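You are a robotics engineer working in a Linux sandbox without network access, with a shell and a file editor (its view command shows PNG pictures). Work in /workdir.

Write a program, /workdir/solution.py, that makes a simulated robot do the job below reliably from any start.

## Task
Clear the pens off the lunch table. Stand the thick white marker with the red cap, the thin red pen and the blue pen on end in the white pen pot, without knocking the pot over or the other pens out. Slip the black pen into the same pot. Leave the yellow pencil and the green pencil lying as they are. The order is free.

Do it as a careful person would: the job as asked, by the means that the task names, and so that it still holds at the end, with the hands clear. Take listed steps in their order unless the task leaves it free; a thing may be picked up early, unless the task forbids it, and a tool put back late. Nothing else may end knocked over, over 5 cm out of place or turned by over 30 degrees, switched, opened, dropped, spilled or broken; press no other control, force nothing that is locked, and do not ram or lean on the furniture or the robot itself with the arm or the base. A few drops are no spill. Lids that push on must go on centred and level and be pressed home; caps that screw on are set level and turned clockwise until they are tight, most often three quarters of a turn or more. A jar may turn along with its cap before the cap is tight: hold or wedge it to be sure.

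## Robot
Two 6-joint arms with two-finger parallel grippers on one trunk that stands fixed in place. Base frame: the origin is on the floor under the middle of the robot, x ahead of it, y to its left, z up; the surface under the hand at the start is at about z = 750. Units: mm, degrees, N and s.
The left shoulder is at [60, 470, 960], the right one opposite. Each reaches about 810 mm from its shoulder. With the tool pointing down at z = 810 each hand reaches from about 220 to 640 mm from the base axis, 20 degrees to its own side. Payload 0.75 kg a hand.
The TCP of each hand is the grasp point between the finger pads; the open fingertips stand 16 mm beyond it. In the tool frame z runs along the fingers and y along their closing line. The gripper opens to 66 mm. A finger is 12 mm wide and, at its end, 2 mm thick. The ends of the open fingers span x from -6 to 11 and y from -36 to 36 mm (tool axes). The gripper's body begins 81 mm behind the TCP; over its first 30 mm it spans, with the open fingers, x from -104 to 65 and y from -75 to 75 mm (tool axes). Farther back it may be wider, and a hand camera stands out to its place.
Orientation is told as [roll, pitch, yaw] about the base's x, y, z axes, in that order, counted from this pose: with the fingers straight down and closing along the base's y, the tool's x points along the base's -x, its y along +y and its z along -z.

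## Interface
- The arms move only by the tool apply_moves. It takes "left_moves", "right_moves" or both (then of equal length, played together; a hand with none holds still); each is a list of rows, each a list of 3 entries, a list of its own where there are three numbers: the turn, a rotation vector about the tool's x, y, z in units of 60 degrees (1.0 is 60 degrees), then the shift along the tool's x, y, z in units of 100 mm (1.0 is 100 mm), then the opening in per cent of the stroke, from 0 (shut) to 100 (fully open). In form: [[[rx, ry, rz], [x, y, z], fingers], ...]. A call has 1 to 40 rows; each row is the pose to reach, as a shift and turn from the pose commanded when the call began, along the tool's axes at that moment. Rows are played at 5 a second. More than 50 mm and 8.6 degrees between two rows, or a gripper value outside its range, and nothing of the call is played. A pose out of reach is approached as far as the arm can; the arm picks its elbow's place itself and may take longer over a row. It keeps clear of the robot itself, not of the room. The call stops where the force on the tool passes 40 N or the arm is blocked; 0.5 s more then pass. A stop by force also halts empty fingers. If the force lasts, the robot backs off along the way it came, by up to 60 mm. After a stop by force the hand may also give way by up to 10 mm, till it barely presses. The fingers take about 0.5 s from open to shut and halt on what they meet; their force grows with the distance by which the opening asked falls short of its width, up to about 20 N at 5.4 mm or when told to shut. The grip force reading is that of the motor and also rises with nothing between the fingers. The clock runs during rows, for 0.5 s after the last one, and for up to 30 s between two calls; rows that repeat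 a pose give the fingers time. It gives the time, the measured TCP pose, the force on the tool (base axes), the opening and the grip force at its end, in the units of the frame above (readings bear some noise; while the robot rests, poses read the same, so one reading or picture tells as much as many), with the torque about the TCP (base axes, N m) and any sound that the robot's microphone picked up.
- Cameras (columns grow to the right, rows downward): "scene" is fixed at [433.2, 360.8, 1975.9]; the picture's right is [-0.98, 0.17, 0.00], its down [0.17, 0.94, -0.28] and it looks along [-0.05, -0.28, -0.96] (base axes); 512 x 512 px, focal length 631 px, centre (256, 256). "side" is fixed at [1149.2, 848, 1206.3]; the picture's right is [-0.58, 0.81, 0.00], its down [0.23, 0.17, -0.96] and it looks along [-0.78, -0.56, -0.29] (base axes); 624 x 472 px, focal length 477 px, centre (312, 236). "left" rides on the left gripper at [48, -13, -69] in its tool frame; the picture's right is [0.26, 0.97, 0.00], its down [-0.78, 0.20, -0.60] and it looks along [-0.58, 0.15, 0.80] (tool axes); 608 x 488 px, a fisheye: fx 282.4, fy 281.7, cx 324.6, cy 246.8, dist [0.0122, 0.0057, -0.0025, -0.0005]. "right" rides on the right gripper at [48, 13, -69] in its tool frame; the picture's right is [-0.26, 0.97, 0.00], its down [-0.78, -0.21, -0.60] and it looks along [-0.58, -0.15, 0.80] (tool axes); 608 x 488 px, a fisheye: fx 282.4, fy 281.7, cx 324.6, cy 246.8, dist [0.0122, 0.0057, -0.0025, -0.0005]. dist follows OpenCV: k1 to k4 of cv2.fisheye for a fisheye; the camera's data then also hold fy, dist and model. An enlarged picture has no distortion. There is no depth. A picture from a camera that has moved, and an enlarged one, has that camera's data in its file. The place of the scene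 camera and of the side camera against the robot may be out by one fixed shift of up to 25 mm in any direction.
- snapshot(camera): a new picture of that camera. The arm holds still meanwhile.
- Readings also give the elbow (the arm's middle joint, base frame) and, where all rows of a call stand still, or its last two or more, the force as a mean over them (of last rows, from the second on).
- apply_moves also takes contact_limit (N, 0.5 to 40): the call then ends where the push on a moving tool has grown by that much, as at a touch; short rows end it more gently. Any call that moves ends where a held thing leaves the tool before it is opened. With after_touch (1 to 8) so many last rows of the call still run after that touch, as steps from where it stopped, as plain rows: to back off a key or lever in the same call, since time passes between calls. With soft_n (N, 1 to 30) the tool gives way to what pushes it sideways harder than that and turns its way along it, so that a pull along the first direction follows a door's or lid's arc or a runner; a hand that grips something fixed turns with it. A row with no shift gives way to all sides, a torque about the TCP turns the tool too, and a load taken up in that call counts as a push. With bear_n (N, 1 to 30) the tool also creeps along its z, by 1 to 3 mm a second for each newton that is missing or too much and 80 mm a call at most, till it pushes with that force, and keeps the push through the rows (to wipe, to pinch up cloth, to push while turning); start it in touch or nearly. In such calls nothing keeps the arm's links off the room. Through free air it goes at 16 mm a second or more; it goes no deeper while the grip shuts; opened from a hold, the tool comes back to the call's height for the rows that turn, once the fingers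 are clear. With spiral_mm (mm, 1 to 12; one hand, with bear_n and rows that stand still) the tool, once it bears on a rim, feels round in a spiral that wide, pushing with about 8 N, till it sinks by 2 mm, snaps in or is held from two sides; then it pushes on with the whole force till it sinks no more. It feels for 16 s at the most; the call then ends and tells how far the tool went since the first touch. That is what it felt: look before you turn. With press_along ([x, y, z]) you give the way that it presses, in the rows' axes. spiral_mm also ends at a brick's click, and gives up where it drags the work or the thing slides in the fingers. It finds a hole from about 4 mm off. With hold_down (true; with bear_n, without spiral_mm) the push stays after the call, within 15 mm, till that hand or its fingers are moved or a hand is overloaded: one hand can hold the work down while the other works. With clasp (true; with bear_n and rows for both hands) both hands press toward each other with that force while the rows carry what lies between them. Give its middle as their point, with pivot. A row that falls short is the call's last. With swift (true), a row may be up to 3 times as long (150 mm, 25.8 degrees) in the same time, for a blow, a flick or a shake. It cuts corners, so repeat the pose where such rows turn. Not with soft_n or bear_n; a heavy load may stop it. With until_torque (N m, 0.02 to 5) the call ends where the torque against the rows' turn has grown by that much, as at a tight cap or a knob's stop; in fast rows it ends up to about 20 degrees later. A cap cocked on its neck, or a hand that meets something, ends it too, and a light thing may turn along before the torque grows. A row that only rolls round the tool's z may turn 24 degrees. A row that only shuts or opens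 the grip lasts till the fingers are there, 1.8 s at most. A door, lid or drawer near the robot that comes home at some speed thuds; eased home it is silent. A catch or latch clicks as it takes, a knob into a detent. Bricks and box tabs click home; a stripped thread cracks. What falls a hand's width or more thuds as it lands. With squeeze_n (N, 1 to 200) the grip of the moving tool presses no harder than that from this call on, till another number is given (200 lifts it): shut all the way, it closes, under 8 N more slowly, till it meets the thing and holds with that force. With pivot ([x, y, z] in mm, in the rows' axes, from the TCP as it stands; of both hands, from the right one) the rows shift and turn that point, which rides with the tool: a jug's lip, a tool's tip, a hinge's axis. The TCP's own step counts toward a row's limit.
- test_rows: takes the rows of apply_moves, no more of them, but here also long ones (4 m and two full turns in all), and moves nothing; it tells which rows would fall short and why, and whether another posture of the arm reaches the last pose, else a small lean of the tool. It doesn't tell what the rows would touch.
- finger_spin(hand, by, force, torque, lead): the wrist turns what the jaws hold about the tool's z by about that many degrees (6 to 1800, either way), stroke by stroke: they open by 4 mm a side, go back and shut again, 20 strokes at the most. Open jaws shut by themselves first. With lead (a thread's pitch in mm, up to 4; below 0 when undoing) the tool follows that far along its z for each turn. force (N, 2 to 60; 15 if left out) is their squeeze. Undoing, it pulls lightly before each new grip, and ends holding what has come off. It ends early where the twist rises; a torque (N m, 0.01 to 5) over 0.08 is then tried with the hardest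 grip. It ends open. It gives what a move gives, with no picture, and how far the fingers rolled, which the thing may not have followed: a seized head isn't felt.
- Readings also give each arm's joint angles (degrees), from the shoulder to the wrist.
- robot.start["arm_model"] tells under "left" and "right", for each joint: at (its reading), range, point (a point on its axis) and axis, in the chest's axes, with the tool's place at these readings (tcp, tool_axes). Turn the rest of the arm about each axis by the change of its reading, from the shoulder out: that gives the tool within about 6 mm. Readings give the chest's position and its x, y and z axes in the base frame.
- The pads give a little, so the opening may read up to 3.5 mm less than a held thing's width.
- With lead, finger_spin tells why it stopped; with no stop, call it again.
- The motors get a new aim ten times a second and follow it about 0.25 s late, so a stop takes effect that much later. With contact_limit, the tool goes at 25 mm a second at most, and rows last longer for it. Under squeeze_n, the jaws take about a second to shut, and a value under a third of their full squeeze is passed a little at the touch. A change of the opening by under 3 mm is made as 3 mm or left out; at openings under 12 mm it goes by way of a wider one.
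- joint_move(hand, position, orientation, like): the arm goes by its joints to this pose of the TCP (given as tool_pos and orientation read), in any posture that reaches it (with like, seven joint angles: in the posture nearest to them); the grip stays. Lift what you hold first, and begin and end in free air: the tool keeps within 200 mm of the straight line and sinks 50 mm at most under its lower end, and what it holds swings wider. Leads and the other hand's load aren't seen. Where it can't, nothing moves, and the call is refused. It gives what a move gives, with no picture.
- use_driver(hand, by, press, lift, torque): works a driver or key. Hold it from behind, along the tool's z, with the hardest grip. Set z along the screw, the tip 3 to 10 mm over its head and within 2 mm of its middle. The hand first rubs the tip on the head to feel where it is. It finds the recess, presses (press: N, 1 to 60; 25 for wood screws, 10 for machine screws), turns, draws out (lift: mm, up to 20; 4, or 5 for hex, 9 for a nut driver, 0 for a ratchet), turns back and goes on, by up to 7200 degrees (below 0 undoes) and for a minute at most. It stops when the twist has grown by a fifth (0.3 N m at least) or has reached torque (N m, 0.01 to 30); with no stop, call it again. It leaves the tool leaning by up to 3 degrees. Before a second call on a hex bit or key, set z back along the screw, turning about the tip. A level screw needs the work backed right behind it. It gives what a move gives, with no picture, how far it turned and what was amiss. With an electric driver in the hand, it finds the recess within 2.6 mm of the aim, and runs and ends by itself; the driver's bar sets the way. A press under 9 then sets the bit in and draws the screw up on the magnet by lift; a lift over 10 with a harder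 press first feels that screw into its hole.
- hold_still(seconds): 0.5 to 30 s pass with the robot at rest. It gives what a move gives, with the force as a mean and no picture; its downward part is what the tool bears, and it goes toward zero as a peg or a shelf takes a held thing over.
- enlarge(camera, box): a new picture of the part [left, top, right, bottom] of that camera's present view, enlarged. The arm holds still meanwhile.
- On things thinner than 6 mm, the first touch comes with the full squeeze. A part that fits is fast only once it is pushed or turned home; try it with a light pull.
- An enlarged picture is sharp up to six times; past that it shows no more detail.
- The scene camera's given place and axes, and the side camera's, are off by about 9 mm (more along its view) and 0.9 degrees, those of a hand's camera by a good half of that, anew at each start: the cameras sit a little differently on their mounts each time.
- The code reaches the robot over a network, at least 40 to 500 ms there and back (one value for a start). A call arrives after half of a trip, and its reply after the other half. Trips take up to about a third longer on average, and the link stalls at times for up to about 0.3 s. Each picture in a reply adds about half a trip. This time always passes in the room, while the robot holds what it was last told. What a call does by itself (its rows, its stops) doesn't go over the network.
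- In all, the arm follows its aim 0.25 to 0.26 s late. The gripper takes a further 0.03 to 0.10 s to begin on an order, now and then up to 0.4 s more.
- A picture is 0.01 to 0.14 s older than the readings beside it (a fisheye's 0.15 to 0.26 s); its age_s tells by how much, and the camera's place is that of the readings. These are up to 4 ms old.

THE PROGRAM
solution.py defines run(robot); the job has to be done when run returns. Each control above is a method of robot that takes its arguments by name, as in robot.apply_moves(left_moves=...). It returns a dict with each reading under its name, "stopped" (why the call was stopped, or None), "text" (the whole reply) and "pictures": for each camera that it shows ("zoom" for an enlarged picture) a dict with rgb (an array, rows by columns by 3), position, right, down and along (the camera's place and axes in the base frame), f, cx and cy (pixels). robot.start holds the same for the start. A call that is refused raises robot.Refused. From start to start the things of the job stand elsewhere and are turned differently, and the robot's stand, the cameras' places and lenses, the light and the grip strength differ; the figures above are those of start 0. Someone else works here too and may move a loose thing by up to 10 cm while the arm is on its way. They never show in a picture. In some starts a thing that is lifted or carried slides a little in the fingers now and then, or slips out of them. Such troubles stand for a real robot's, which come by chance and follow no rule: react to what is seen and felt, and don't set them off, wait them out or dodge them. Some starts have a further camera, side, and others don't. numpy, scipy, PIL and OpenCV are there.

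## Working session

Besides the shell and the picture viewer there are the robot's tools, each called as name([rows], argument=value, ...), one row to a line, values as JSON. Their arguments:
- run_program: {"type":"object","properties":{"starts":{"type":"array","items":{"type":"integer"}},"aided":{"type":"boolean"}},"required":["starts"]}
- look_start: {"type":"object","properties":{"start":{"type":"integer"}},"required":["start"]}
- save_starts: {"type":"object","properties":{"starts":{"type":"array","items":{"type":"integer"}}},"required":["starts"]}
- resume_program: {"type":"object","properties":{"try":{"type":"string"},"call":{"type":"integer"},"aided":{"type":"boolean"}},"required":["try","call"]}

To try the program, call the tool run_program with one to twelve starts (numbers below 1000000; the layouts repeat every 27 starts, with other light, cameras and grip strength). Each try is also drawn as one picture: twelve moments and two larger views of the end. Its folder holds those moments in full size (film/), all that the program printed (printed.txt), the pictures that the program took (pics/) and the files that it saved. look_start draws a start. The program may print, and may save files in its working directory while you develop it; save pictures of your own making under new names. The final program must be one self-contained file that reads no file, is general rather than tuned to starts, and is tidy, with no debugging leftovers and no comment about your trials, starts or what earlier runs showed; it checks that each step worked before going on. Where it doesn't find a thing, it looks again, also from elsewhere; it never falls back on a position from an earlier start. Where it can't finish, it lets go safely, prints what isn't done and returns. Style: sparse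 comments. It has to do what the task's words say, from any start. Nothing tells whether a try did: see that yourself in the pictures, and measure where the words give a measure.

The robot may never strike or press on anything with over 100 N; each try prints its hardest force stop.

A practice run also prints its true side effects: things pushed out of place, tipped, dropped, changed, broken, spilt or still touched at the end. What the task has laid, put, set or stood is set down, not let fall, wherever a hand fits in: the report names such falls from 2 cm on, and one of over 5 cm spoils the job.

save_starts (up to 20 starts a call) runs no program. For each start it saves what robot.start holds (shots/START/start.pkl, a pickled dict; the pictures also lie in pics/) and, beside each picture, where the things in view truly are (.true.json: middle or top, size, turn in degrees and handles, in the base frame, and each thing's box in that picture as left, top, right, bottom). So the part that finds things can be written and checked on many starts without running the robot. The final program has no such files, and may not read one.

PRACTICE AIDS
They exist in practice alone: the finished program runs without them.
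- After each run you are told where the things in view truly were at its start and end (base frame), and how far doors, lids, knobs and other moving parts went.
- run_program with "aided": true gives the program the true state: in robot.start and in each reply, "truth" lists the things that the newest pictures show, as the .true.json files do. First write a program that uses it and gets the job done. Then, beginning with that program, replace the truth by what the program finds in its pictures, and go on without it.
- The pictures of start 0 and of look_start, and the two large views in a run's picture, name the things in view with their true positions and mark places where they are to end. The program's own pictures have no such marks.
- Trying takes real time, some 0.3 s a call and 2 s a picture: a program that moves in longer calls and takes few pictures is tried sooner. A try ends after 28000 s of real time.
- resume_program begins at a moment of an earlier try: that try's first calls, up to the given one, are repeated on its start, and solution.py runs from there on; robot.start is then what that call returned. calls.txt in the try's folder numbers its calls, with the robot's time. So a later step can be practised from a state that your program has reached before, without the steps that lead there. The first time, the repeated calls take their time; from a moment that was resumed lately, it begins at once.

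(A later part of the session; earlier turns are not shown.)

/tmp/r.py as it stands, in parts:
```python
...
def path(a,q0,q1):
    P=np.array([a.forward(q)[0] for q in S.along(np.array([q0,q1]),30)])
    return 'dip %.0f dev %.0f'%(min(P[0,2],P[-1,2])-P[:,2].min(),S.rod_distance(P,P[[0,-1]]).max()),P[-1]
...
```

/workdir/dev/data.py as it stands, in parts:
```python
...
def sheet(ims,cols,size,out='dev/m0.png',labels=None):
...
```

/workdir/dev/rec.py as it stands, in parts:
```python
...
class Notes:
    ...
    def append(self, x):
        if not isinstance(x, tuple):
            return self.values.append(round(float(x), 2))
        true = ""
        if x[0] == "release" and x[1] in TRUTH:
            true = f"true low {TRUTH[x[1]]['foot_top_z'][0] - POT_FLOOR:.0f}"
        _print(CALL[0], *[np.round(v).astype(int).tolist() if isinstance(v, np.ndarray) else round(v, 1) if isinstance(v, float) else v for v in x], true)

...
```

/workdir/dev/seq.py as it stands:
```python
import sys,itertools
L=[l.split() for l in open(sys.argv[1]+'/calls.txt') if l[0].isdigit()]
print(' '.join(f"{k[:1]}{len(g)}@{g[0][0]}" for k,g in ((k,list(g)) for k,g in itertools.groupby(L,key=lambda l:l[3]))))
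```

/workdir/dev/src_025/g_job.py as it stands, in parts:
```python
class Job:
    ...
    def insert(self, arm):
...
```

View /workdir/dev/m0.png

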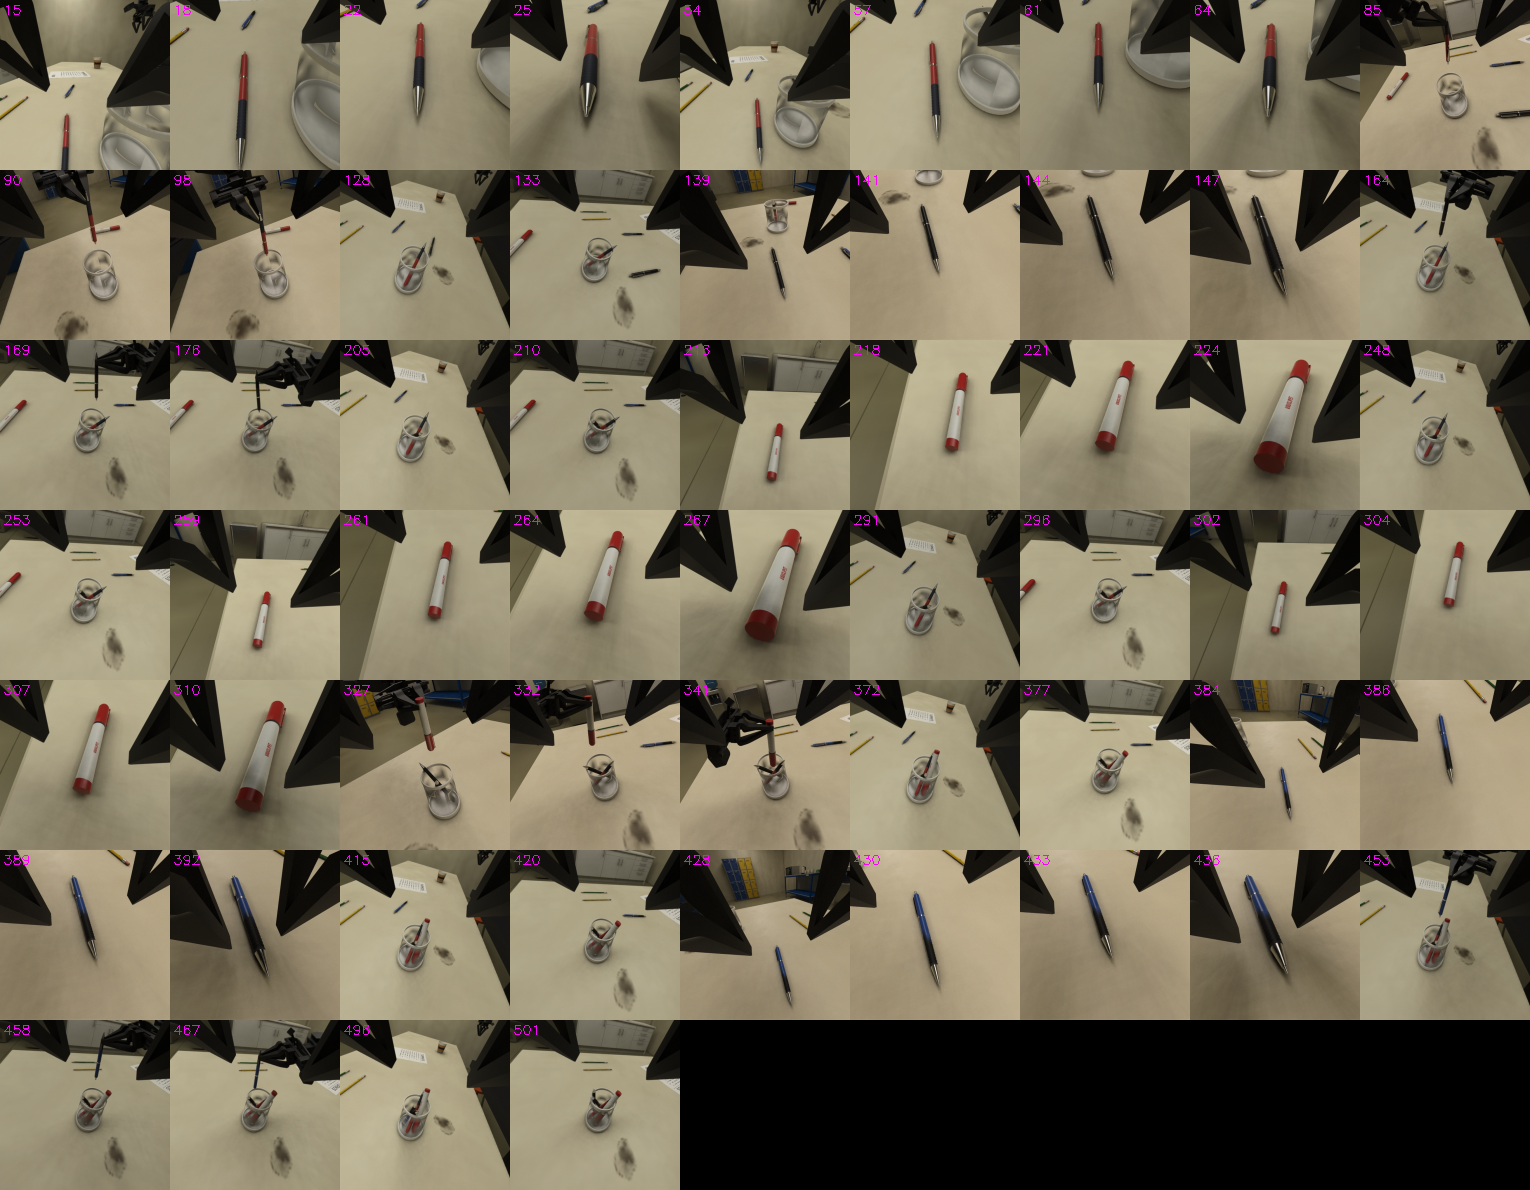

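run_program(starts=[3012,3013,3014,3015,3016,3017,3018,3019,3020,3021,3022,3023])

```text
start 3012: the program ran to its end; ended at 443 s after 331 calls; force stops 0; side effects: none; picture: runs/026_start3012/film.png
truly, at the start (base frame, mm): marker pen middle [468.0, 260.0, 759.0], turned -109.0 degrees; pot of pens top [530.0, 85.0, 754.0], turned -125.0 degrees; pen middle [401.0, 84.0, 755.0], turned 106.0 degrees; pen middle [488.0, -230.0, 755.0], turned 162.0 degrees; pen middle [446.0, -94.0, 755.0], turned -8.0 degrees; pen pot middle [530.0, 85.0, 799.0], turned -125.0 degrees; pencil middle [653.0, 30.0, 754.0], turned 90.0 degrees
truly, at the end (base frame, mm): marker pen middle [540.0, 73.0, 819.0], turned 105.0 degrees; pot of pens top [530.0, 84.0, 754.0], turned -125.0 degrees; pen middle [537.0, 97.0, 815.0], turned 0.0 degrees; pen middle [527.0, 91.0, 814.0], turned 69.0 degrees; pen middle [517.0, 98.0, 817.0], turned 60.0 degrees; pen pot middle [530.0, 84.0, 799.0], turned -125.0 degrees
The marker and the three pens stand in the pot.

start 3013: the program ran to its end; ended at 493 s after 436 calls; force stops 1, the hardest at 40 N; side effects: none; picture: runs/026_start3013/film.png
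truly, at the start (base frame, mm): marker pen middle [563.0, 423.0, 759.0], turned -127.0 degrees; pot of pens top [437.0, 260.0, 754.0], turned 75.0 degrees; pen middle [573.0, 167.0, 755.0], turned 100.0 degrees; pen middle [508.0, -122.0, 755.0], turned 128.0 degrees; pen middle [374.0, -7.0, 755.0], turned -175.0 degrees; pen pot middle [437.0, 260.0, 799.0], turned 75.0 degrees
truly, at the end (base frame, mm): marker pen middle [454.0, 251.0, 820.0], turned 117.0 degrees; pot of pens top [439.0, 260.0, 754.0], turned 75.0 degrees; pen middle [445.0, 268.0, 814.0], turned -1.0 degrees; pen middle [441.0, 258.0, 816.0], turned 40.0 degrees; pen middle [431.0, 256.0, 821.0], turned 4.0 degrees; pen pot middle [439.0, 260.0, 799.0], turned 75.0 degrees; paper cup middle [500.0, -550.0, 806.0], turned 90.0 degrees
Looking again: stopped in row 1 (left hand): the force on the tool passed its limit at 40 N (the readings are from after the stop); the commanded pose is now the measured one.
The marker and the three pens stand in the pot.

start 3014: the program ran to its end; ended at 470 s after 428 calls; force stops 0; side effects: none; picture: runs/026_start3014/film.png
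truly, at the start (base frame, mm): marker pen middle [667.0, 159.0, 759.0], turned 129.0 degrees; pot of pens top [569.0, 15.0, 754.0], turned 130.0 degrees; pen middle [622.0, 98.0, 755.0], turned -47.0 degrees; pen middle [505.0, -246.0, 755.0], turned -123.0 degrees; pen middle [384.0, 1.0, 755.0], turned -27.0 degrees; pen pot middle [569.0, 15.0, 799.0], turned 130.0 degrees
truly, at the end (base frame, mm): marker pen middle [574.0, 31.0, 820.0], turned -111.0 degrees; pot of pens top [569.0, 15.0, 754.0], turned 130.0 degrees; pen middle [574.0, 7.0, 814.0], turned -7.0 degrees; pen middle [587.0, -6.0, 822.0], turned 5.0 degrees; pen middle [559.0, 38.0, 822.0], turned 51.0 degrees; pen pot middle [569.0, 15.0, 799.0], turned 130.0 degrees; shift list middle [283.0, -636.0, 750.0], its own corners [[359.0, -802.0, 750.0], [464.0, -620.0, 750.0], [207.0, -471.0, 751.0], [102.0, -653.0, 750.0]], 100% lying open
The marker and the three pens stand in the pot.

start 3015: the program ran to its end; ended at 539 s after 508 calls; force stops 0; side effects: none; picture: runs/026_start3015/film.png
truly, at the start (base frame, mm): marker pen middle [573.0, 220.0, 759.0], turned -174.0 degrees; pot of pens top [366.0, 13.0, 754.0], turned -162.0 degrees; pen middle [478.0, 112.0, 755.0], turned -71.0 degrees; pen middle [318.0, -277.0, 755.0], turned 146.0 degrees; pen middle [367.0, -156.0, 755.0], turned 95.0 degrees; pen pot middle [366.0, 13.0, 799.0], turned -162.0 degrees; pencil middle [586.0, -190.0, 754.0], turned 45.0 degrees
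truly, at the end (base frame, mm): marker pen middle [355.0, 24.0, 818.0], turned -92.0 degrees; pot of pens top [366.0, 13.0, 754.0], turned -162.0 degrees; pen middle [361.0, 6.0, 813.0], turned -162.0 degrees; pen middle [374.0, 37.0, 823.0], turned 102.0 degrees; pen middle [385.0, 17.0, 815.0], turned 80.0 degrees; pen pot middle [366.0, 13.0, 799.0], turned -162.0 degrees; shift list middle [353.0, -636.0, 750.0], its own corners [[429.0, -802.0, 750.0], [535.0, -620.0, 750.0], [277.0, -471.0, 751.0], [172.0, -653.0, 750.0]], 100% lying open; paper cup middle [-35.0, -672.0, 806.0], turned 45.0 degrees
Looking again: the black pen is no longer in the hand.
The marker and the three pens stand in the pot.

start 3016: the program ran to its end; ended at 503 s after 398 calls; force stops 0; side effects: none; picture: runs/026_start3016/film.png
truly, at the start (base frame, mm): marker pen middle [510.0, 328.0, 759.0], turned 138.0 degrees; pot of pens top [466.0, 123.0, 754.0], turned 136.0 degrees; pen middle [461.0, 224.0, 755.0], turned -170.0 degrees; pen middle [477.0, -181.0, 755.0], turned 15.0 degrees; pen middle [523.0, -40.0, 755.0], turned -51.0 degrees; pen pot middle [466.0, 123.0, 799.0], turned 136.0 degrees
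truly, at the end (base frame, mm): marker pen middle [459.0, 123.0, 821.0], turned -71.0 degrees; pot of pens top [467.0, 121.0, 754.0], turned 136.0 degrees; pen middle [477.0, 120.0, 813.0], turned -60.0 degrees; pen middle [447.0, 117.0, 817.0], turned 117.0 degrees; pen middle [493.0, 115.0, 823.0], turned -83.0 degrees; pen pot middle [467.0, 121.0, 799.0], turned 136.0 degrees; paper cup middle [550.0, -700.0, 806.0], turned 90.0 degrees
The marker and the three pens stand in the pot.

start 3017: the program ran to its end; ended at 653 s after 573 calls; force stops 0; side effects: none; picture: runs/026_start3017/film.png
truly, at the start (base frame, mm): marker pen middle [418.0, 270.0, 759.0], turned 176.0 degrees; pot of pens top [457.0, 149.0, 754.0], turned -70.0 degrees; pen middle [604.0, 164.0, 755.0], turned -35.0 degrees; pen middle [544.0, -270.0, 755.0], turned 25.0 degrees; pen middle [549.0, -11.0, 755.0], turned 108.0 degrees; pen pot middle [457.0, 149.0, 799.0], turned -70.0 degrees
truly, at the end (base frame, mm): marker pen middle [458.0, 133.0, 820.0], turned 99.0 degrees; pot of pens top [457.0, 149.0, 754.0], turned -70.0 degrees; pen middle [448.0, 148.0, 813.0], turned 66.0 degrees; pen middle [457.0, 149.0, 817.0], turned -123.0 degrees; pen middle [472.0, 133.0, 820.0], turned -92.0 degrees; pen pot middle [457.0, 149.0, 799.0], turned -70.0 degrees; paper cup middle [550.0, -700.0, 806.0], turned 90.0 degrees
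Looking again: the marker pen lies too far from where it was expected.
Looking again: the black pen is no longer in the hand.
Looking again: the blue pen is no longer in the hand.
The marker and the three pens stand in the pot.

start 3018: the program ran to its end; ended at 660 s after 450 calls; force stops 1, the hardest at 40 N; side effects: none; picture: runs/026_start3018/film.png
truly, at the start (base frame, mm): marker pen middle [501.0, 192.0, 759.0], turned 60.0 degrees; pot of pens top [458.0, -34.0, 754.0], turned 69.0 degrees; pen middle [587.0, 25.0, 755.0], turned -49.0 degrees; pen middle [573.0, -264.0, 755.0], turned -163.0 degrees; pen middle [504.0, -199.0, 755.0], turned -176.0 degrees; pen pot middle [458.0, -34.0, 799.0], turned 69.0 degrees
truly, at the end (base frame, mm): marker pen middle [455.0, -51.0, 820.0], turned 100.0 degrees; pot of pens top [458.0, -34.0, 754.0], turned 69.0 degrees; pen middle [465.0, -40.0, 813.0], turned -85.0 degrees; pen middle [464.0, -26.0, 814.0], turned -5.0 degrees; pen middle [443.0, -42.0, 824.0], turned -4.0 degrees; pen pot middle [458.0, -34.0, 799.0], turned 69.0 degrees
Looking again: the marker pen is no longer in the hand.
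Looking again: stopped (left hand): the force on the tool passed its limit at 40 N (the readings are from after the stop); the commanded pose is now the measured one.
The marker and the three pens stand in the pot.

start 3019: the program ran to its end; ended at 498 s after 436 calls; force stops 0; side effects: none; picture: runs/026_start3019/film.png
truly, at the start (base frame, mm): marker pen middle [494.0, 260.0, 759.0], turned 110.0 degrees; pot of pens top [498.0, 55.0, 754.0], turned -83.0 degrees; pen middle [606.0, 143.0, 755.0], turned 176.0 degrees; pen middle [598.0, -136.0, 755.0], turned -7.0 degrees; pen middle [473.0, -111.0, 755.0], turned 71.0 degrees; pen pot middle [498.0, 55.0, 799.0], turned -83.0 degrees
truly, at the end (base frame, mm): marker pen middle [421.0, 65.0, 819.0], turned 116.0 degrees; pot of pens top [409.0, 76.0, 754.0], turned -84.0 degrees; pen middle [416.0, 83.0, 813.0], turned -7.0 degrees; pen middle [408.0, 81.0, 816.0], turned 33.0 degrees; pen middle [408.0, 70.0, 819.0], turned 44.0 degrees; pen pot middle [409.0, 76.0, 799.0], turned -84.0 degrees
Looking again: the pot has been moved.
Looking again: it found no way there; nothing moved.
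The marker and the three pens stand in the pot.

start 3020: the program ran to its end; ended at 537 s after 483 calls; force stops 0; side effects: none; picture: runs/026_start3020/film.png
truly, at the start (base frame, mm): marker pen middle [463.0, 177.0, 759.0], turned 154.0 degrees; pot of pens top [527.0, 11.0, 754.0], turned -31.0 degrees; pen middle [423.0, -42.0, 755.0], turned 91.0 degrees; pen middle [558.0, -315.0, 755.0], turned -166.0 degrees; pen middle [600.0, -190.0, 755.0], turned -3.0 degrees; pen pot middle [527.0, 11.0, 799.0], turned -31.0 degrees
truly, at the end (base frame, mm): marker pen middle [540.0, 1.0, 819.0], turned 133.0 degrees; pot of pens top [527.0, 11.0, 754.0], turned -31.0 degrees; pen middle [531.0, 21.0, 814.0], turned 12.0 degrees; pen middle [526.0, 12.0, 817.0], turned 30.0 degrees; pen middle [518.0, 2.0, 821.0], turned 88.0 degrees; pen pot middle [527.0, 11.0, 799.0], turned -31.0 degrees
Looking again: the blue pen is no longer in the hand.
The marker and the three pens stand in the pot.

start 3021: the program ran to its end; ended at 654 s after 435 calls; force stops 0; side effects: none; picture: runs/026_start3021/film.png
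truly, at the start (base frame, mm): marker pen middle [448.0, 309.0, 759.0], turned -18.0 degrees; pot of pens top [570.0, 145.0, 754.0], turned 78.0 degrees; pen middle [415.0, 192.0, 755.0], turned 99.0 degrees; pen middle [541.0, -158.0, 755.0], turned 5.0 degrees; pen middle [471.0, -20.0, 755.0], turned 179.0 degrees; pen pot middle [570.0, 145.0, 799.0], turned 78.0 degrees
truly, at the end (base frame, mm): marker pen middle [572.0, 132.0, 818.0], turned 112.0 degrees; pot of pens top [570.0, 145.0, 754.0], turned 78.0 degrees; pen middle [555.0, 145.0, 814.0], turned -119.0 degrees; pen middle [592.0, 137.0, 817.0], turned -91.0 degrees; pen middle [583.0, 146.0, 819.0], turned -87.0 degrees; pen pot middle [570.0, 145.0, 799.0], turned 78.0 degrees
Looking again: the red pen is not where it was seen.
The marker and the three pens stand in the pot.

start 3022: the program ran to its end; ended at 513 s after 485 calls; force stops 0; side effects: none; picture: runs/026_start3022/film.png
truly, at the start (base frame, mm): marker pen middle [431.0, 316.0, 759.0], turned 150.0 degrees; pot of pens top [437.0, 57.0, 754.0], turned -169.0 degrees; pen middle [524.0, 168.0, 755.0], turned -10.0 degrees; pen middle [484.0, -224.0, 755.0], turned 122.0 degrees; pen middle [516.0, -138.0, 755.0], turned 0.0 degrees; pen pot middle [437.0, 57.0, 799.0], turned -169.0 degrees
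truly, at the end (base frame, mm): marker pen middle [436.0, 40.0, 820.0], turned 55.0 degrees; pot of pens top [437.0, 57.0, 754.0], turned -170.0 degrees; pen middle [445.0, 53.0, 814.0], turned -75.0 degrees; pen middle [441.0, 65.0, 813.0], turned 25.0 degrees; pen middle [438.0, 76.0, 816.0], turned 18.0 degrees; pen pot middle [437.0, 57.0, 799.0], turned -170.0 degrees
Looking again: the marker pen lies too far from where it was expected.
Looking again: the marker pen is not where it was seen.
The marker and the three pens stand in the pot.

start 3023: the program ran to its end; ended at 493 s after 386 calls; force stops 0; side effects: none; picture: runs/026_start3023/film.png
truly, at the start (base frame, mm): marker pen middle [680.0, 267.0, 759.0], turned 60.0 degrees; pot of pens top [504.0, 47.0, 754.0], turned -132.0 degrees; pen middle [567.0, 166.0, 755.0], turned 167.0 degrees; pen middle [478.0, -228.0, 755.0], turned -81.0 degrees; pen middle [604.0, -87.0, 755.0], turned -27.0 degrees; pen pot middle [504.0, 47.0, 799.0], turned -132.0 degrees
truly, at the end (base frame, mm): marker pen middle [509.0, 29.0, 819.0], turned 119.0 degrees; pot of pens top [504.0, 47.0, 754.0], turned -132.0 degrees; pen middle [495.0, 40.0, 813.0], turned -93.0 degrees; pen middle [522.0, 34.0, 820.0], turned -67.0 degrees; pen middle [499.0, 66.0, 817.0], turned 32.0 degrees; pen pot middle [504.0, 47.0, 799.0], turned -132.0 degrees; paper cup middle [550.0, -700.0, 806.0], turned 90.0 degrees
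Looking again: it found no way there; nothing moved.
The marker and the three pens stand in the pot.
```

```bash
cd /workdir; pkill -f 'seq 1 720'; sort -k2 -n /tmp/mem.log | tail -1; tail -1 /tmp/mem.log; python dev/seq.py runs/026_start3019 | cut -c1-400; ls runs/026_start3019/film
python - <<'E'
import sys,glob,json;sys.path.insert(0,'dev');from data import *
ims=[];lab=[]
for d in sorted(glob.glob('runs/026_*')):
    F=sorted(glob.glob(d+'/pics/*zoom.png'),key=lambda f:int(f.split('/')[-1].split('_')[0]))
    for f in F[-2:]:
        im=cv2.imread(f)[::-1,::-1,::-1];ims.append(im[150:520,120:490]);lab.append(d[-4:])
sheet(ims,6,250,labels=lab)
d='runs/026_start3019'
F=sorted(glob.glob(d+'/pics/*zoom.png'),key=lambda f:int(f.split('/')[-1].split('_')[0]))
calls=[int(l.split()[0]) for l in open(d+'/calls.txt') if 'enlarge' in l]
sel=list(zip(F,calls))[:18]
sheet([cv2.imread(f)[...,::-1] for f,c in sel],6,250,out='dev/m1.png',labels=[c for f,c in sel])
E
```

```text
nohup: failed to run command 'setsid': No such file or directory
nohup: failed to run command 'setsid': No such file or directory
j4@1 e6@5 j3@11 h1@14 e2@15 j3@17 e6@20 j4@26 h1@30 e2@31 h1@33 e1@34 a1@35 e1@36 h1@37 e1@38 a1@39 h1@40 e1@41 a7@42 j7@49 h1@56 e1@57 j3@58 h1@61 e1@62 a7@63 h1@70 e1@71 a13@72 j5@85 e7@90 a1@97 j2@98 h1@100 e1@101 j3@102 h1@105 e1@106 j5@107 h1@112 e2@113 h1@115 e1@116 a1@117 e1@118 h1@119 e1@120 a1@121 h1@122 e1@123 a7@124 j7@131 h1@138 e1@139 j3@140 h1@143 e1@144 a7@145 h1@152 e1@153 a13@154 
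00_0s.png
01_24s.png
02_51s.png
03_75s.png
04_98s.png
05_124s.png
06_163s.png
07_209s.png
08_259s.png
09_322s.png
10_424s.png
11_498s.png
```

View /workdir/dev/m0.png

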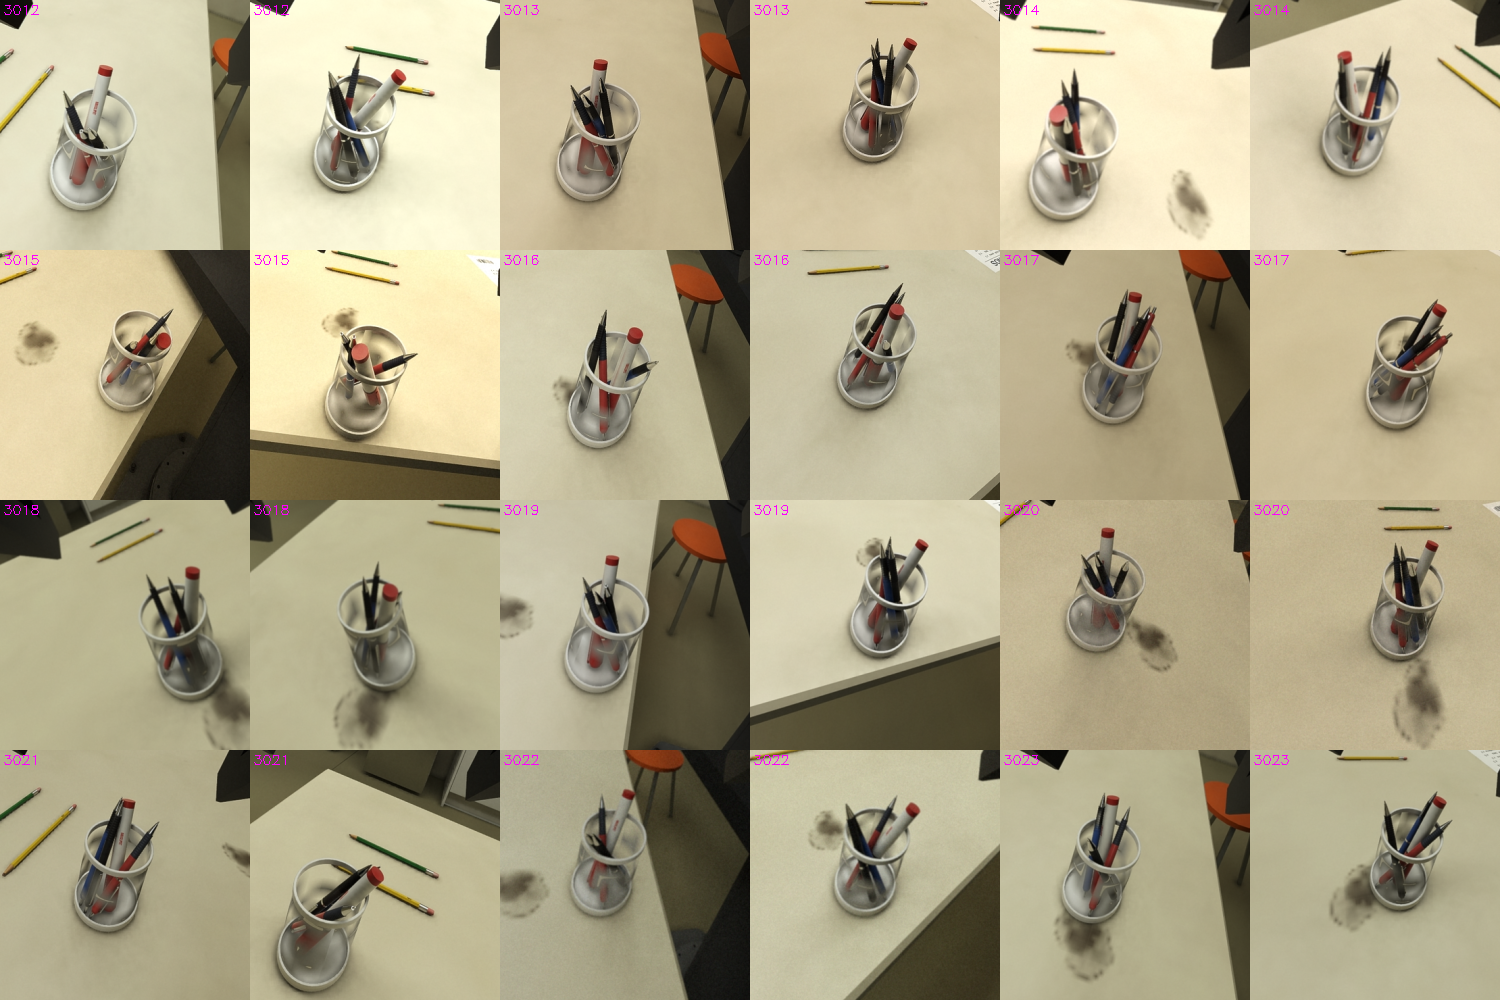

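View /workdir/runs/026_start3019/film.png

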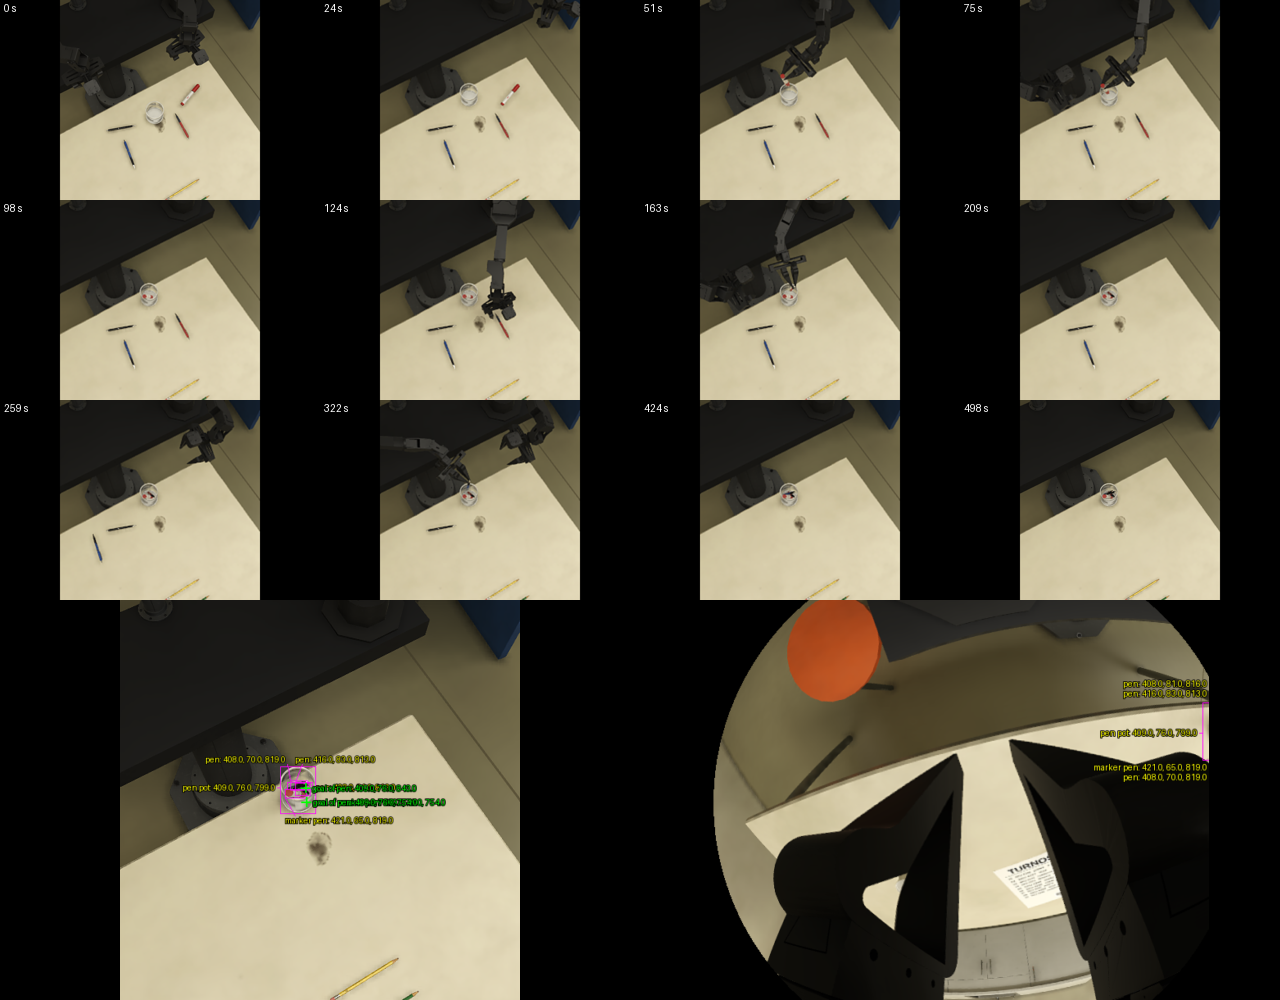

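View /workdir/dev/m1.png

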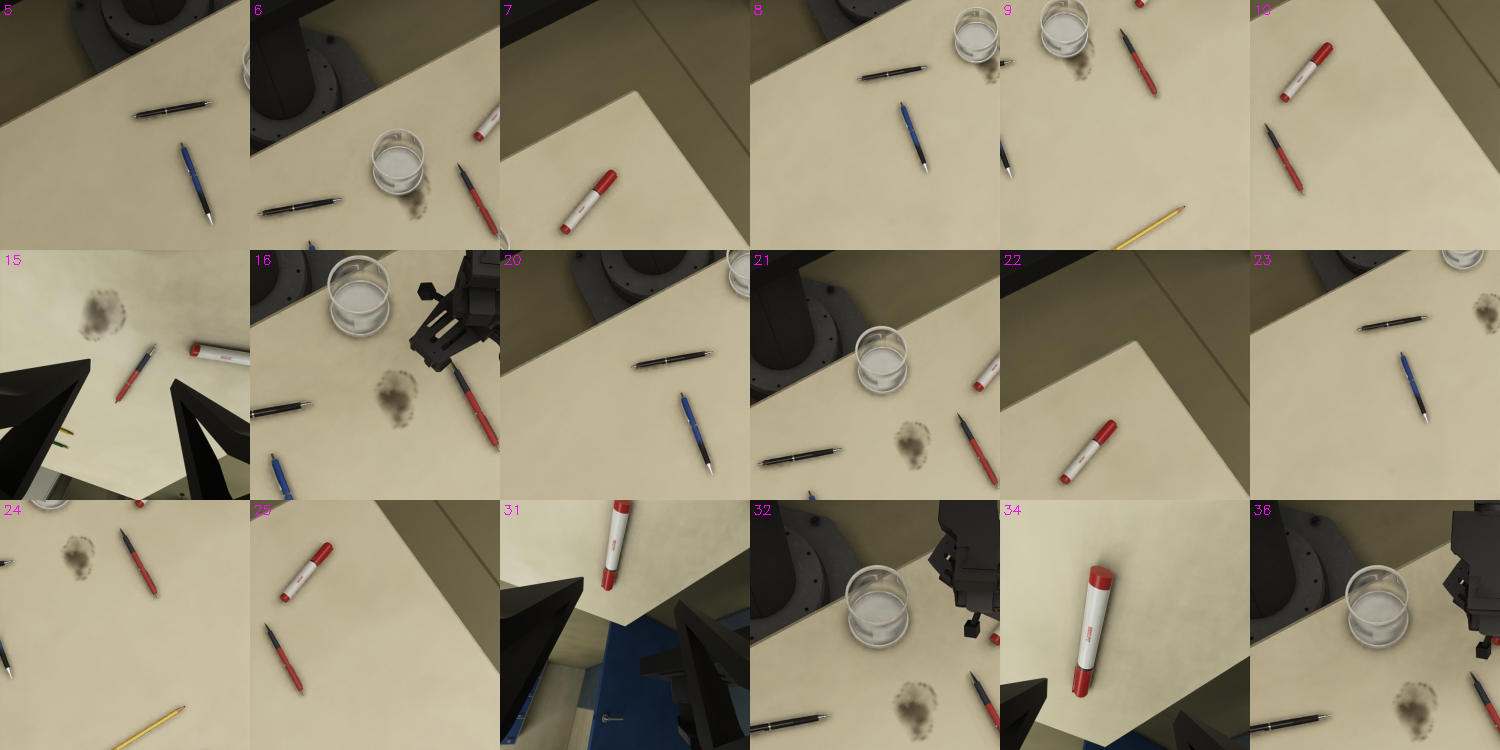

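View /workdir/dev/m0.png

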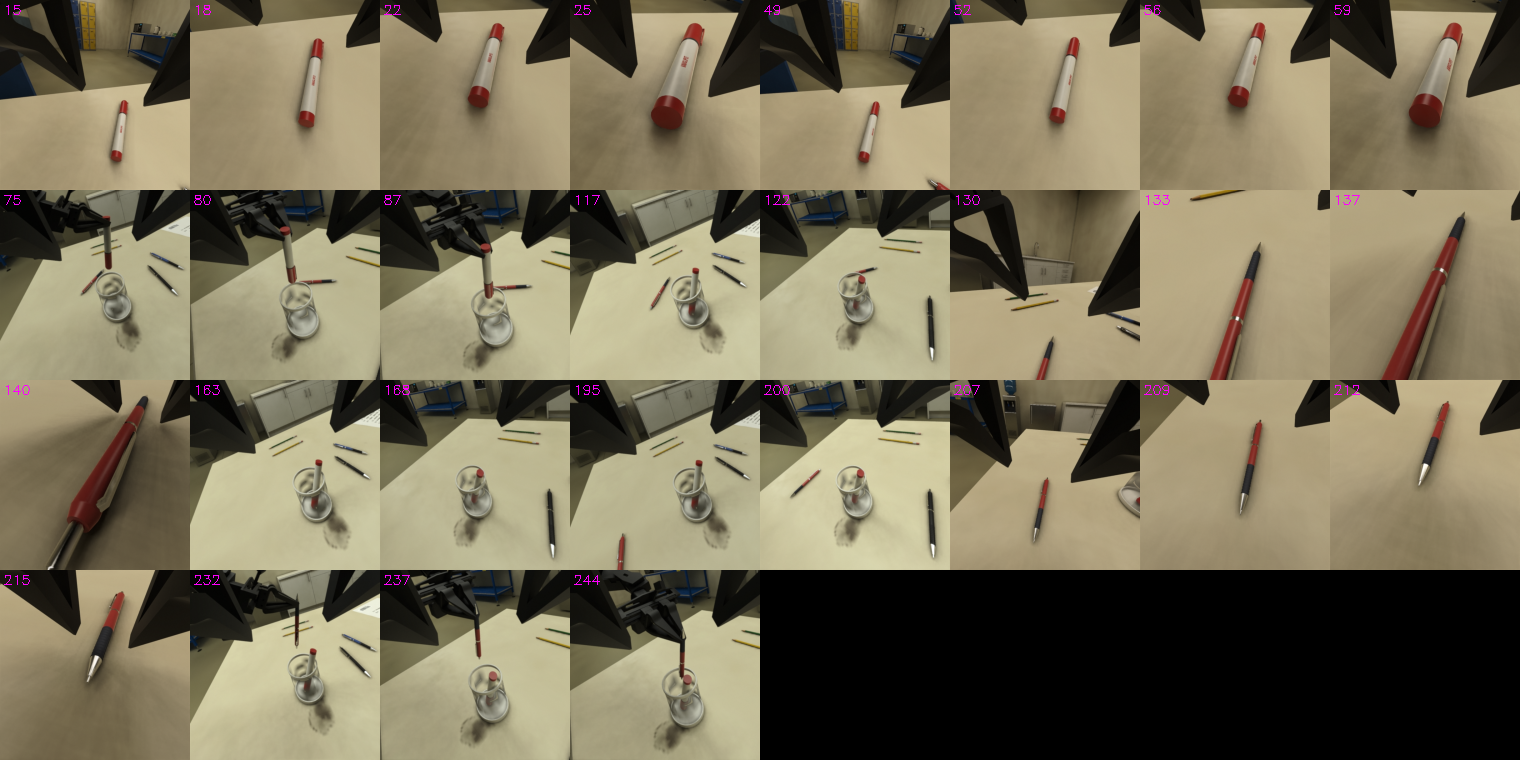

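run_program(starts=[3024,3025,3026,3027,3028,3029,3030,3031,3032,3033,3034,3035])

```text
start 3024: the program ran to its end; ended at 904 s after 589 calls; force stops 0; side effects: none; picture: runs/027_start3024/film.png
truly, at the start (base frame, mm): marker pen middle [582.0, 354.0, 759.0], turned -179.0 degrees; pot of pens top [367.0, 58.0, 754.0], turned 0.0 degrees; pen middle [515.0, 165.0, 755.0], turned -35.0 degrees; pen middle [566.0, -284.0, 755.0], turned -175.0 degrees; pen middle [566.0, -26.0, 755.0], turned 50.0 degrees; pen pot middle [367.0, 58.0, 799.0], turned 0.0 degrees
truly, at the end (base frame, mm): marker pen middle [370.0, 43.0, 819.0], turned 94.0 degrees; pot of pens top [367.0, 58.0, 754.0], turned 0.0 degrees; pen middle [357.0, 52.0, 813.0], turned -99.0 degrees; pen middle [359.0, 76.0, 817.0], turned 41.0 degrees; pen middle [387.0, 72.0, 821.0], turned 90.0 degrees; pen pot middle [367.0, 58.0, 799.0], turned 0.0 degrees
Looking again: the red pen is no longer in the hand.
Looking again: the black pen is no longer in the hand.
The marker and the three pens stand in the pot.

start 3025: the program ran to its end; ended at 520 s after 402 calls; force stops 0; side effects: none; picture: runs/027_start3025/film.png
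truly, at the start (base frame, mm): marker pen middle [624.0, 262.0, 759.0], turned -12.0 degrees; pot of pens top [402.0, 53.0, 754.0], turned 161.0 degrees; pen middle [530.0, 129.0, 755.0], turned 97.0 degrees; pen middle [252.0, -163.0, 755.0], turned 104.0 degrees; pen middle [449.0, -129.0, 755.0], turned -79.0 degrees; pen pot middle [402.0, 53.0, 799.0], turned 161.0 degrees; pencil middle [600.0, -204.0, 754.0], turned 45.0 degrees
truly, at the end (base frame, mm): marker pen middle [403.0, 41.0, 816.0], turned 155.0 degrees; pot of pens top [402.0, 53.0, 754.0], turned 161.0 degrees; pen middle [385.0, 47.0, 815.0], turned -92.0 degrees; pen middle [414.0, 75.0, 824.0], turned 35.0 degrees; pen middle [417.0, 54.0, 813.0], turned 62.0 degrees; pen pot middle [402.0, 53.0, 799.0], turned 161.0 degrees; shift list middle [354.0, -636.0, 750.0], its own corners [[430.0, -802.0, 750.0], [535.0, -620.0, 750.0], [277.0, -471.0, 751.0], [172.0, -653.0, 750.0]], 100% lying open; paper cup middle [-35.0, -672.0, 806.0], turned 45.0 degrees
The marker and the three pens stand in the pot.

start 3026: the program ran to its end; ended at 685 s after 506 calls; force stops 0; side effects: none; picture: runs/027_start3026/film.png
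truly, at the start (base frame, mm): marker pen middle [581.0, 393.0, 759.0], turned -36.0 degrees; pot of pens top [649.0, 145.0, 754.0], turned -177.0 degrees; pen middle [523.0, 251.0, 755.0], turned -13.0 degrees; pen middle [453.0, -210.0, 755.0], turned 149.0 degrees; pen middle [630.0, -64.0, 755.0], turned -20.0 degrees; pen pot middle [649.0, 145.0, 799.0], turned -177.0 degrees
truly, at the end (base frame, mm): marker pen middle [659.0, 129.0, 821.0], turned 112.0 degrees; pot of pens top [648.0, 145.0, 754.0], turned -177.0 degrees; pen middle [640.0, 136.0, 814.0], turned -70.0 degrees; pen middle [644.0, 145.0, 816.0], turned -95.0 degrees; pen middle [655.0, 141.0, 822.0], turned -90.0 degrees; pen pot middle [648.0, 145.0, 799.0], turned -177.0 degrees; paper cup middle [500.0, -750.0, 806.0], turned 90.0 degrees
Looking again: the red pen lies too far from where it was expected.
Looking again: the black pen is no longer in the hand.
The marker and the three pens stand in the pot.

start 3027: the program ran to its end; ended at 371 s after 327 calls; force stops 0; side effects: none; picture: runs/027_start3027/film.png
truly, at the start (base frame, mm): marker pen middle [398.0, 256.0, 759.0], turned 150.0 degrees; pot of pens top [574.0, 18.0, 754.0], turned -148.0 degrees; pen middle [397.0, 44.0, 755.0], turned 167.0 degrees; pen middle [546.0, -323.0, 755.0], turned -127.0 degrees; pen middle [418.0, -190.0, 755.0], turned 128.0 degrees; pen pot middle [574.0, 18.0, 799.0], turned -148.0 degrees
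truly, at the end (base frame, mm): marker pen middle [563.0, 34.0, 817.0], turned -123.0 degrees; pot of pens top [574.0, 18.0, 754.0], turned -148.0 degrees; pen middle [585.0, 27.0, 815.0], turned -22.0 degrees; pen middle [575.0, 25.0, 813.0], turned 60.0 degrees; pen middle [582.0, 17.0, 817.0], turned 80.0 degrees; pen pot middle [574.0, 18.0, 799.0], turned -148.0 degrees
The marker and the three pens stand in the pot.

start 3028: the program ran to its end; ended at 475 s after 426 calls; force stops 0; side effects: none; picture: runs/027_start3028/film.png
truly, at the start (base frame, mm): marker pen middle [528.0, 338.0, 759.0], turned -105.0 degrees; pot of pens top [466.0, 161.0, 754.0], turned -93.0 degrees; pen middle [501.0, 241.0, 755.0], turned 171.0 degrees; pen middle [351.0, 16.0, 755.0], turned 85.0 degrees; pen middle [479.0, 47.0, 755.0], turned 22.0 degrees; pen pot middle [466.0, 161.0, 799.0], turned -93.0 degrees
truly, at the end (base frame, mm): marker pen middle [473.0, 151.0, 818.0], turned 109.0 degrees; pot of pens top [466.0, 161.0, 754.0], turned -93.0 degrees; pen middle [471.0, 172.0, 815.0], turned 6.0 degrees; pen middle [465.0, 165.0, 817.0], turned 27.0 degrees; pen middle [462.0, 150.0, 824.0], turned 32.0 degrees; pen pot middle [466.0, 161.0, 799.0], turned -93.0 degrees; paper cup middle [450.0, -800.0, 806.0], turned 90.0 degrees
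Looking again: the marker pen is not where it was seen.
The marker and the three pens stand in the pot.

start 3029: the program ran to its end; ended at 466 s after 343 calls; force stops 0; side effects: none; picture: runs/027_start3029/film.png
truly, at the start (base frame, mm): marker pen middle [564.0, 287.0, 759.0], turned -95.0 degrees; pot of pens top [585.0, 33.0, 754.0], turned 152.0 degrees; pen middle [520.0, 113.0, 755.0], turned 178.0 degrees; pen middle [515.0, -322.0, 755.0], turned -37.0 degrees; pen middle [428.0, -98.0, 755.0], turned -162.0 degrees; pen pot middle [585.0, 33.0, 799.0], turned 152.0 degrees
truly, at the end (base frame, mm): marker pen middle [567.0, 45.0, 822.0], turned -64.0 degrees; pot of pens top [585.0, 31.0, 754.0], turned 151.0 degrees; pen middle [596.0, 33.0, 814.0], turned -49.0 degrees; pen middle [585.0, 37.0, 813.0], turned 85.0 degrees; pen middle [577.0, 34.0, 818.0], turned 58.0 degrees; pen pot middle [585.0, 31.0, 799.0], turned 151.0 degrees
Looking again: it found no way there; nothing moved.
The marker and the three pens stand in the pot.

start 3030: the program ran to its end; ended at 467 s after 376 calls; force stops 0; side effects: none; picture: runs/027_start3030/film.png
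truly, at the start (base frame, mm): marker pen middle [638.0, 299.0, 759.0], turned -18.0 degrees; pot of pens top [507.0, 61.0, 754.0], turned 28.0 degrees; pen middle [609.0, 39.0, 755.0], turned 100.0 degrees; pen middle [636.0, -188.0, 755.0], turned -97.0 degrees; pen middle [447.0, -117.0, 755.0], turned -95.0 degrees; pen pot middle [507.0, 61.0, 799.0], turned 28.0 degrees
truly, at the end (base frame, mm): marker pen middle [514.0, 51.0, 817.0], turned 65.0 degrees; pot of pens top [507.0, 61.0, 754.0], turned 28.0 degrees; pen middle [489.0, 41.0, 823.0], turned -94.0 degrees; pen middle [490.0, 81.0, 823.0], turned 69.0 degrees; pen middle [504.0, 66.0, 813.0], turned 92.0 degrees; pen pot middle [507.0, 61.0, 799.0], turned 28.0 degrees; paper cup middle [450.0, -800.0, 806.0], turned 90.0 degrees
The marker and the three pens stand in the pot.

start 3031: the program ran to its end; ended at 489 s after 350 calls; force stops 0; side effects: none; picture: runs/027_start3031/film.png
truly, at the start (base frame, mm): marker pen middle [686.0, 238.0, 759.0], turned -66.0 degrees; pot of pens top [476.0, 18.0, 754.0], turned 137.0 degrees; pen middle [504.0, 135.0, 755.0], turned -10.0 degrees; pen middle [510.0, -265.0, 755.0], turned -7.0 degrees; pen middle [471.0, -123.0, 755.0], turned -149.0 degrees; pen pot middle [476.0, 18.0, 799.0], turned 137.0 degrees
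truly, at the end (base frame, mm): marker pen middle [476.0, 20.0, 821.0], turned -146.0 degrees; pot of pens top [476.0, 18.0, 754.0], turned 137.0 degrees; pen middle [488.0, 18.0, 814.0], turned -58.0 degrees; pen middle [484.0, 6.0, 823.0], turned 36.0 degrees; pen middle [477.0, 33.0, 815.0], turned 21.0 degrees; pen pot middle [476.0, 18.0, 799.0], turned 137.0 degrees; paper cup middle [550.0, -700.0, 806.0], turned 90.0 degrees
The marker and the three pens stand in the pot.

start 3032: the program ran to its end; ended at 504 s after 436 calls; force stops 0; side effects: none; picture: runs/027_start3032/film.png
truly, at the start (base frame, mm): marker pen middle [615.0, 272.0, 759.0], turned 84.0 degrees; pot of pens top [530.0, 2.0, 754.0], turned 4.0 degrees; pen middle [625.0, 132.0, 755.0], turned -16.0 degrees; pen middle [664.0, -233.0, 755.0], turned 175.0 degrees; pen middle [525.0, -205.0, 755.0], turned 131.0 degrees; pen pot middle [530.0, 2.0, 799.0], turned 4.0 degrees
truly, at the end (base frame, mm): marker pen middle [531.0, -19.0, 819.0], turned 86.0 degrees; pot of pens top [530.0, -3.0, 754.0], turned 4.0 degrees; pen middle [539.0, -6.0, 813.0], turned -69.0 degrees; pen middle [536.0, 8.0, 814.0], turned -3.0 degrees; pen middle [529.0, 0.0, 817.0], turned 11.0 degrees; pen pot middle [530.0, -3.0, 799.0], turned 4.0 degrees
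The marker and the three pens stand in the pot.

start 3033: the program ran to its end; ended at 600 s after 444 calls; force stops 0; side effects: none; picture: runs/027_start3033/film.png
truly, at the start (base frame, mm): marker pen middle [363.0, 311.0, 759.0], turned -93.0 degrees; pot of pens top [396.0, 136.0, 754.0], turned -115.0 degrees; pen middle [579.0, 227.0, 755.0], turned -96.0 degrees; pen middle [426.0, -170.0, 755.0], turned 94.0 degrees; pen middle [548.0, -60.0, 755.0], turned 79.0 degrees; pen pot middle [396.0, 136.0, 799.0], turned -115.0 degrees
truly, at the end (base frame, mm): marker pen middle [403.0, 123.0, 819.0], turned 103.0 degrees; pot of pens top [396.0, 136.0, 754.0], turned -115.0 degrees; pen middle [405.0, 143.0, 813.0], turned -14.0 degrees; pen middle [392.0, 144.0, 814.0], turned 61.0 degrees; pen middle [385.0, 130.0, 821.0], turned -13.0 degrees; pen pot middle [396.0, 136.0, 799.0], turned -115.0 degrees; paper cup middle [550.0, -700.0, 806.0], turned 90.0 degrees
Looking again: the black pen lies too far from where it was expected.
The marker and the three pens stand in the pot.

start 3034: the program ran to its end; ended at 672 s after 560 calls; force stops 0; side effects: none; picture: runs/027_start3034/film.png
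truly, at the start (base frame, mm): marker pen middle [470.0, 246.0, 759.0], turned 49.0 degrees; pot of pens top [603.0, 101.0, 754.0], turned -156.0 degrees; pen middle [439.0, 93.0, 755.0], turned -62.0 degrees; pen middle [522.0, -213.0, 755.0], turned 50.0 degrees; pen middle [676.0, -151.0, 755.0], turned 49.0 degrees; pen pot middle [603.0, 101.0, 799.0], turned -156.0 degrees
truly, at the end (base frame, mm): marker pen middle [618.0, 95.0, 819.0], turned 132.0 degrees; pot of pens top [603.0, 101.0, 754.0], turned -156.0 degrees; pen middle [608.0, 111.0, 814.0], turned 5.0 degrees; pen middle [603.0, 103.0, 817.0], turned 17.0 degrees; pen middle [604.0, 92.0, 825.0], turned 35.0 degrees; pen pot middle [603.0, 101.0, 799.0], turned -156.0 degrees
Looking again: it found no way there; nothing moved.
Looking again: the black pen lies too far from where it was expected.
Looking again: the black pen is no longer in the hand.
Looking again: the black pen lies too far from where it was expected.
Looking again: it found no way there; nothing moved.
The marker and the three pens stand in the pot.

start 3035: the program ran to its end; ended at 517 s after 438 calls; force stops 0; side effects: none; picture: runs/027_start3035/film.png
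truly, at the start (base frame, mm): marker pen middle [514.0, 278.0, 759.0], turned -179.0 degrees; pot of pens top [569.0, 111.0, 754.0], turned 78.0 degrees; pen middle [492.0, 210.0, 755.0], turned 18.0 degrees; pen middle [545.0, -174.0, 755.0], turned -134.0 degrees; pen middle [492.0, -33.0, 755.0], turned 136.0 degrees; pen pot middle [569.0, 111.0, 799.0], turned 78.0 degrees
truly, at the end (base frame, mm): marker pen middle [568.0, 121.0, 822.0], turned -79.0 degrees; pot of pens top [569.0, 111.0, 754.0], turned 78.0 degrees; pen middle [579.0, 120.0, 815.0], turned 102.0 degrees; pen middle [577.0, 108.0, 813.0], turned 22.0 degrees; pen middle [587.0, 98.0, 816.0], turned 34.0 degrees; pen pot middle [569.0, 111.0, 799.0], turned 78.0 degrees
The marker and the three pens stand in the pot.
```

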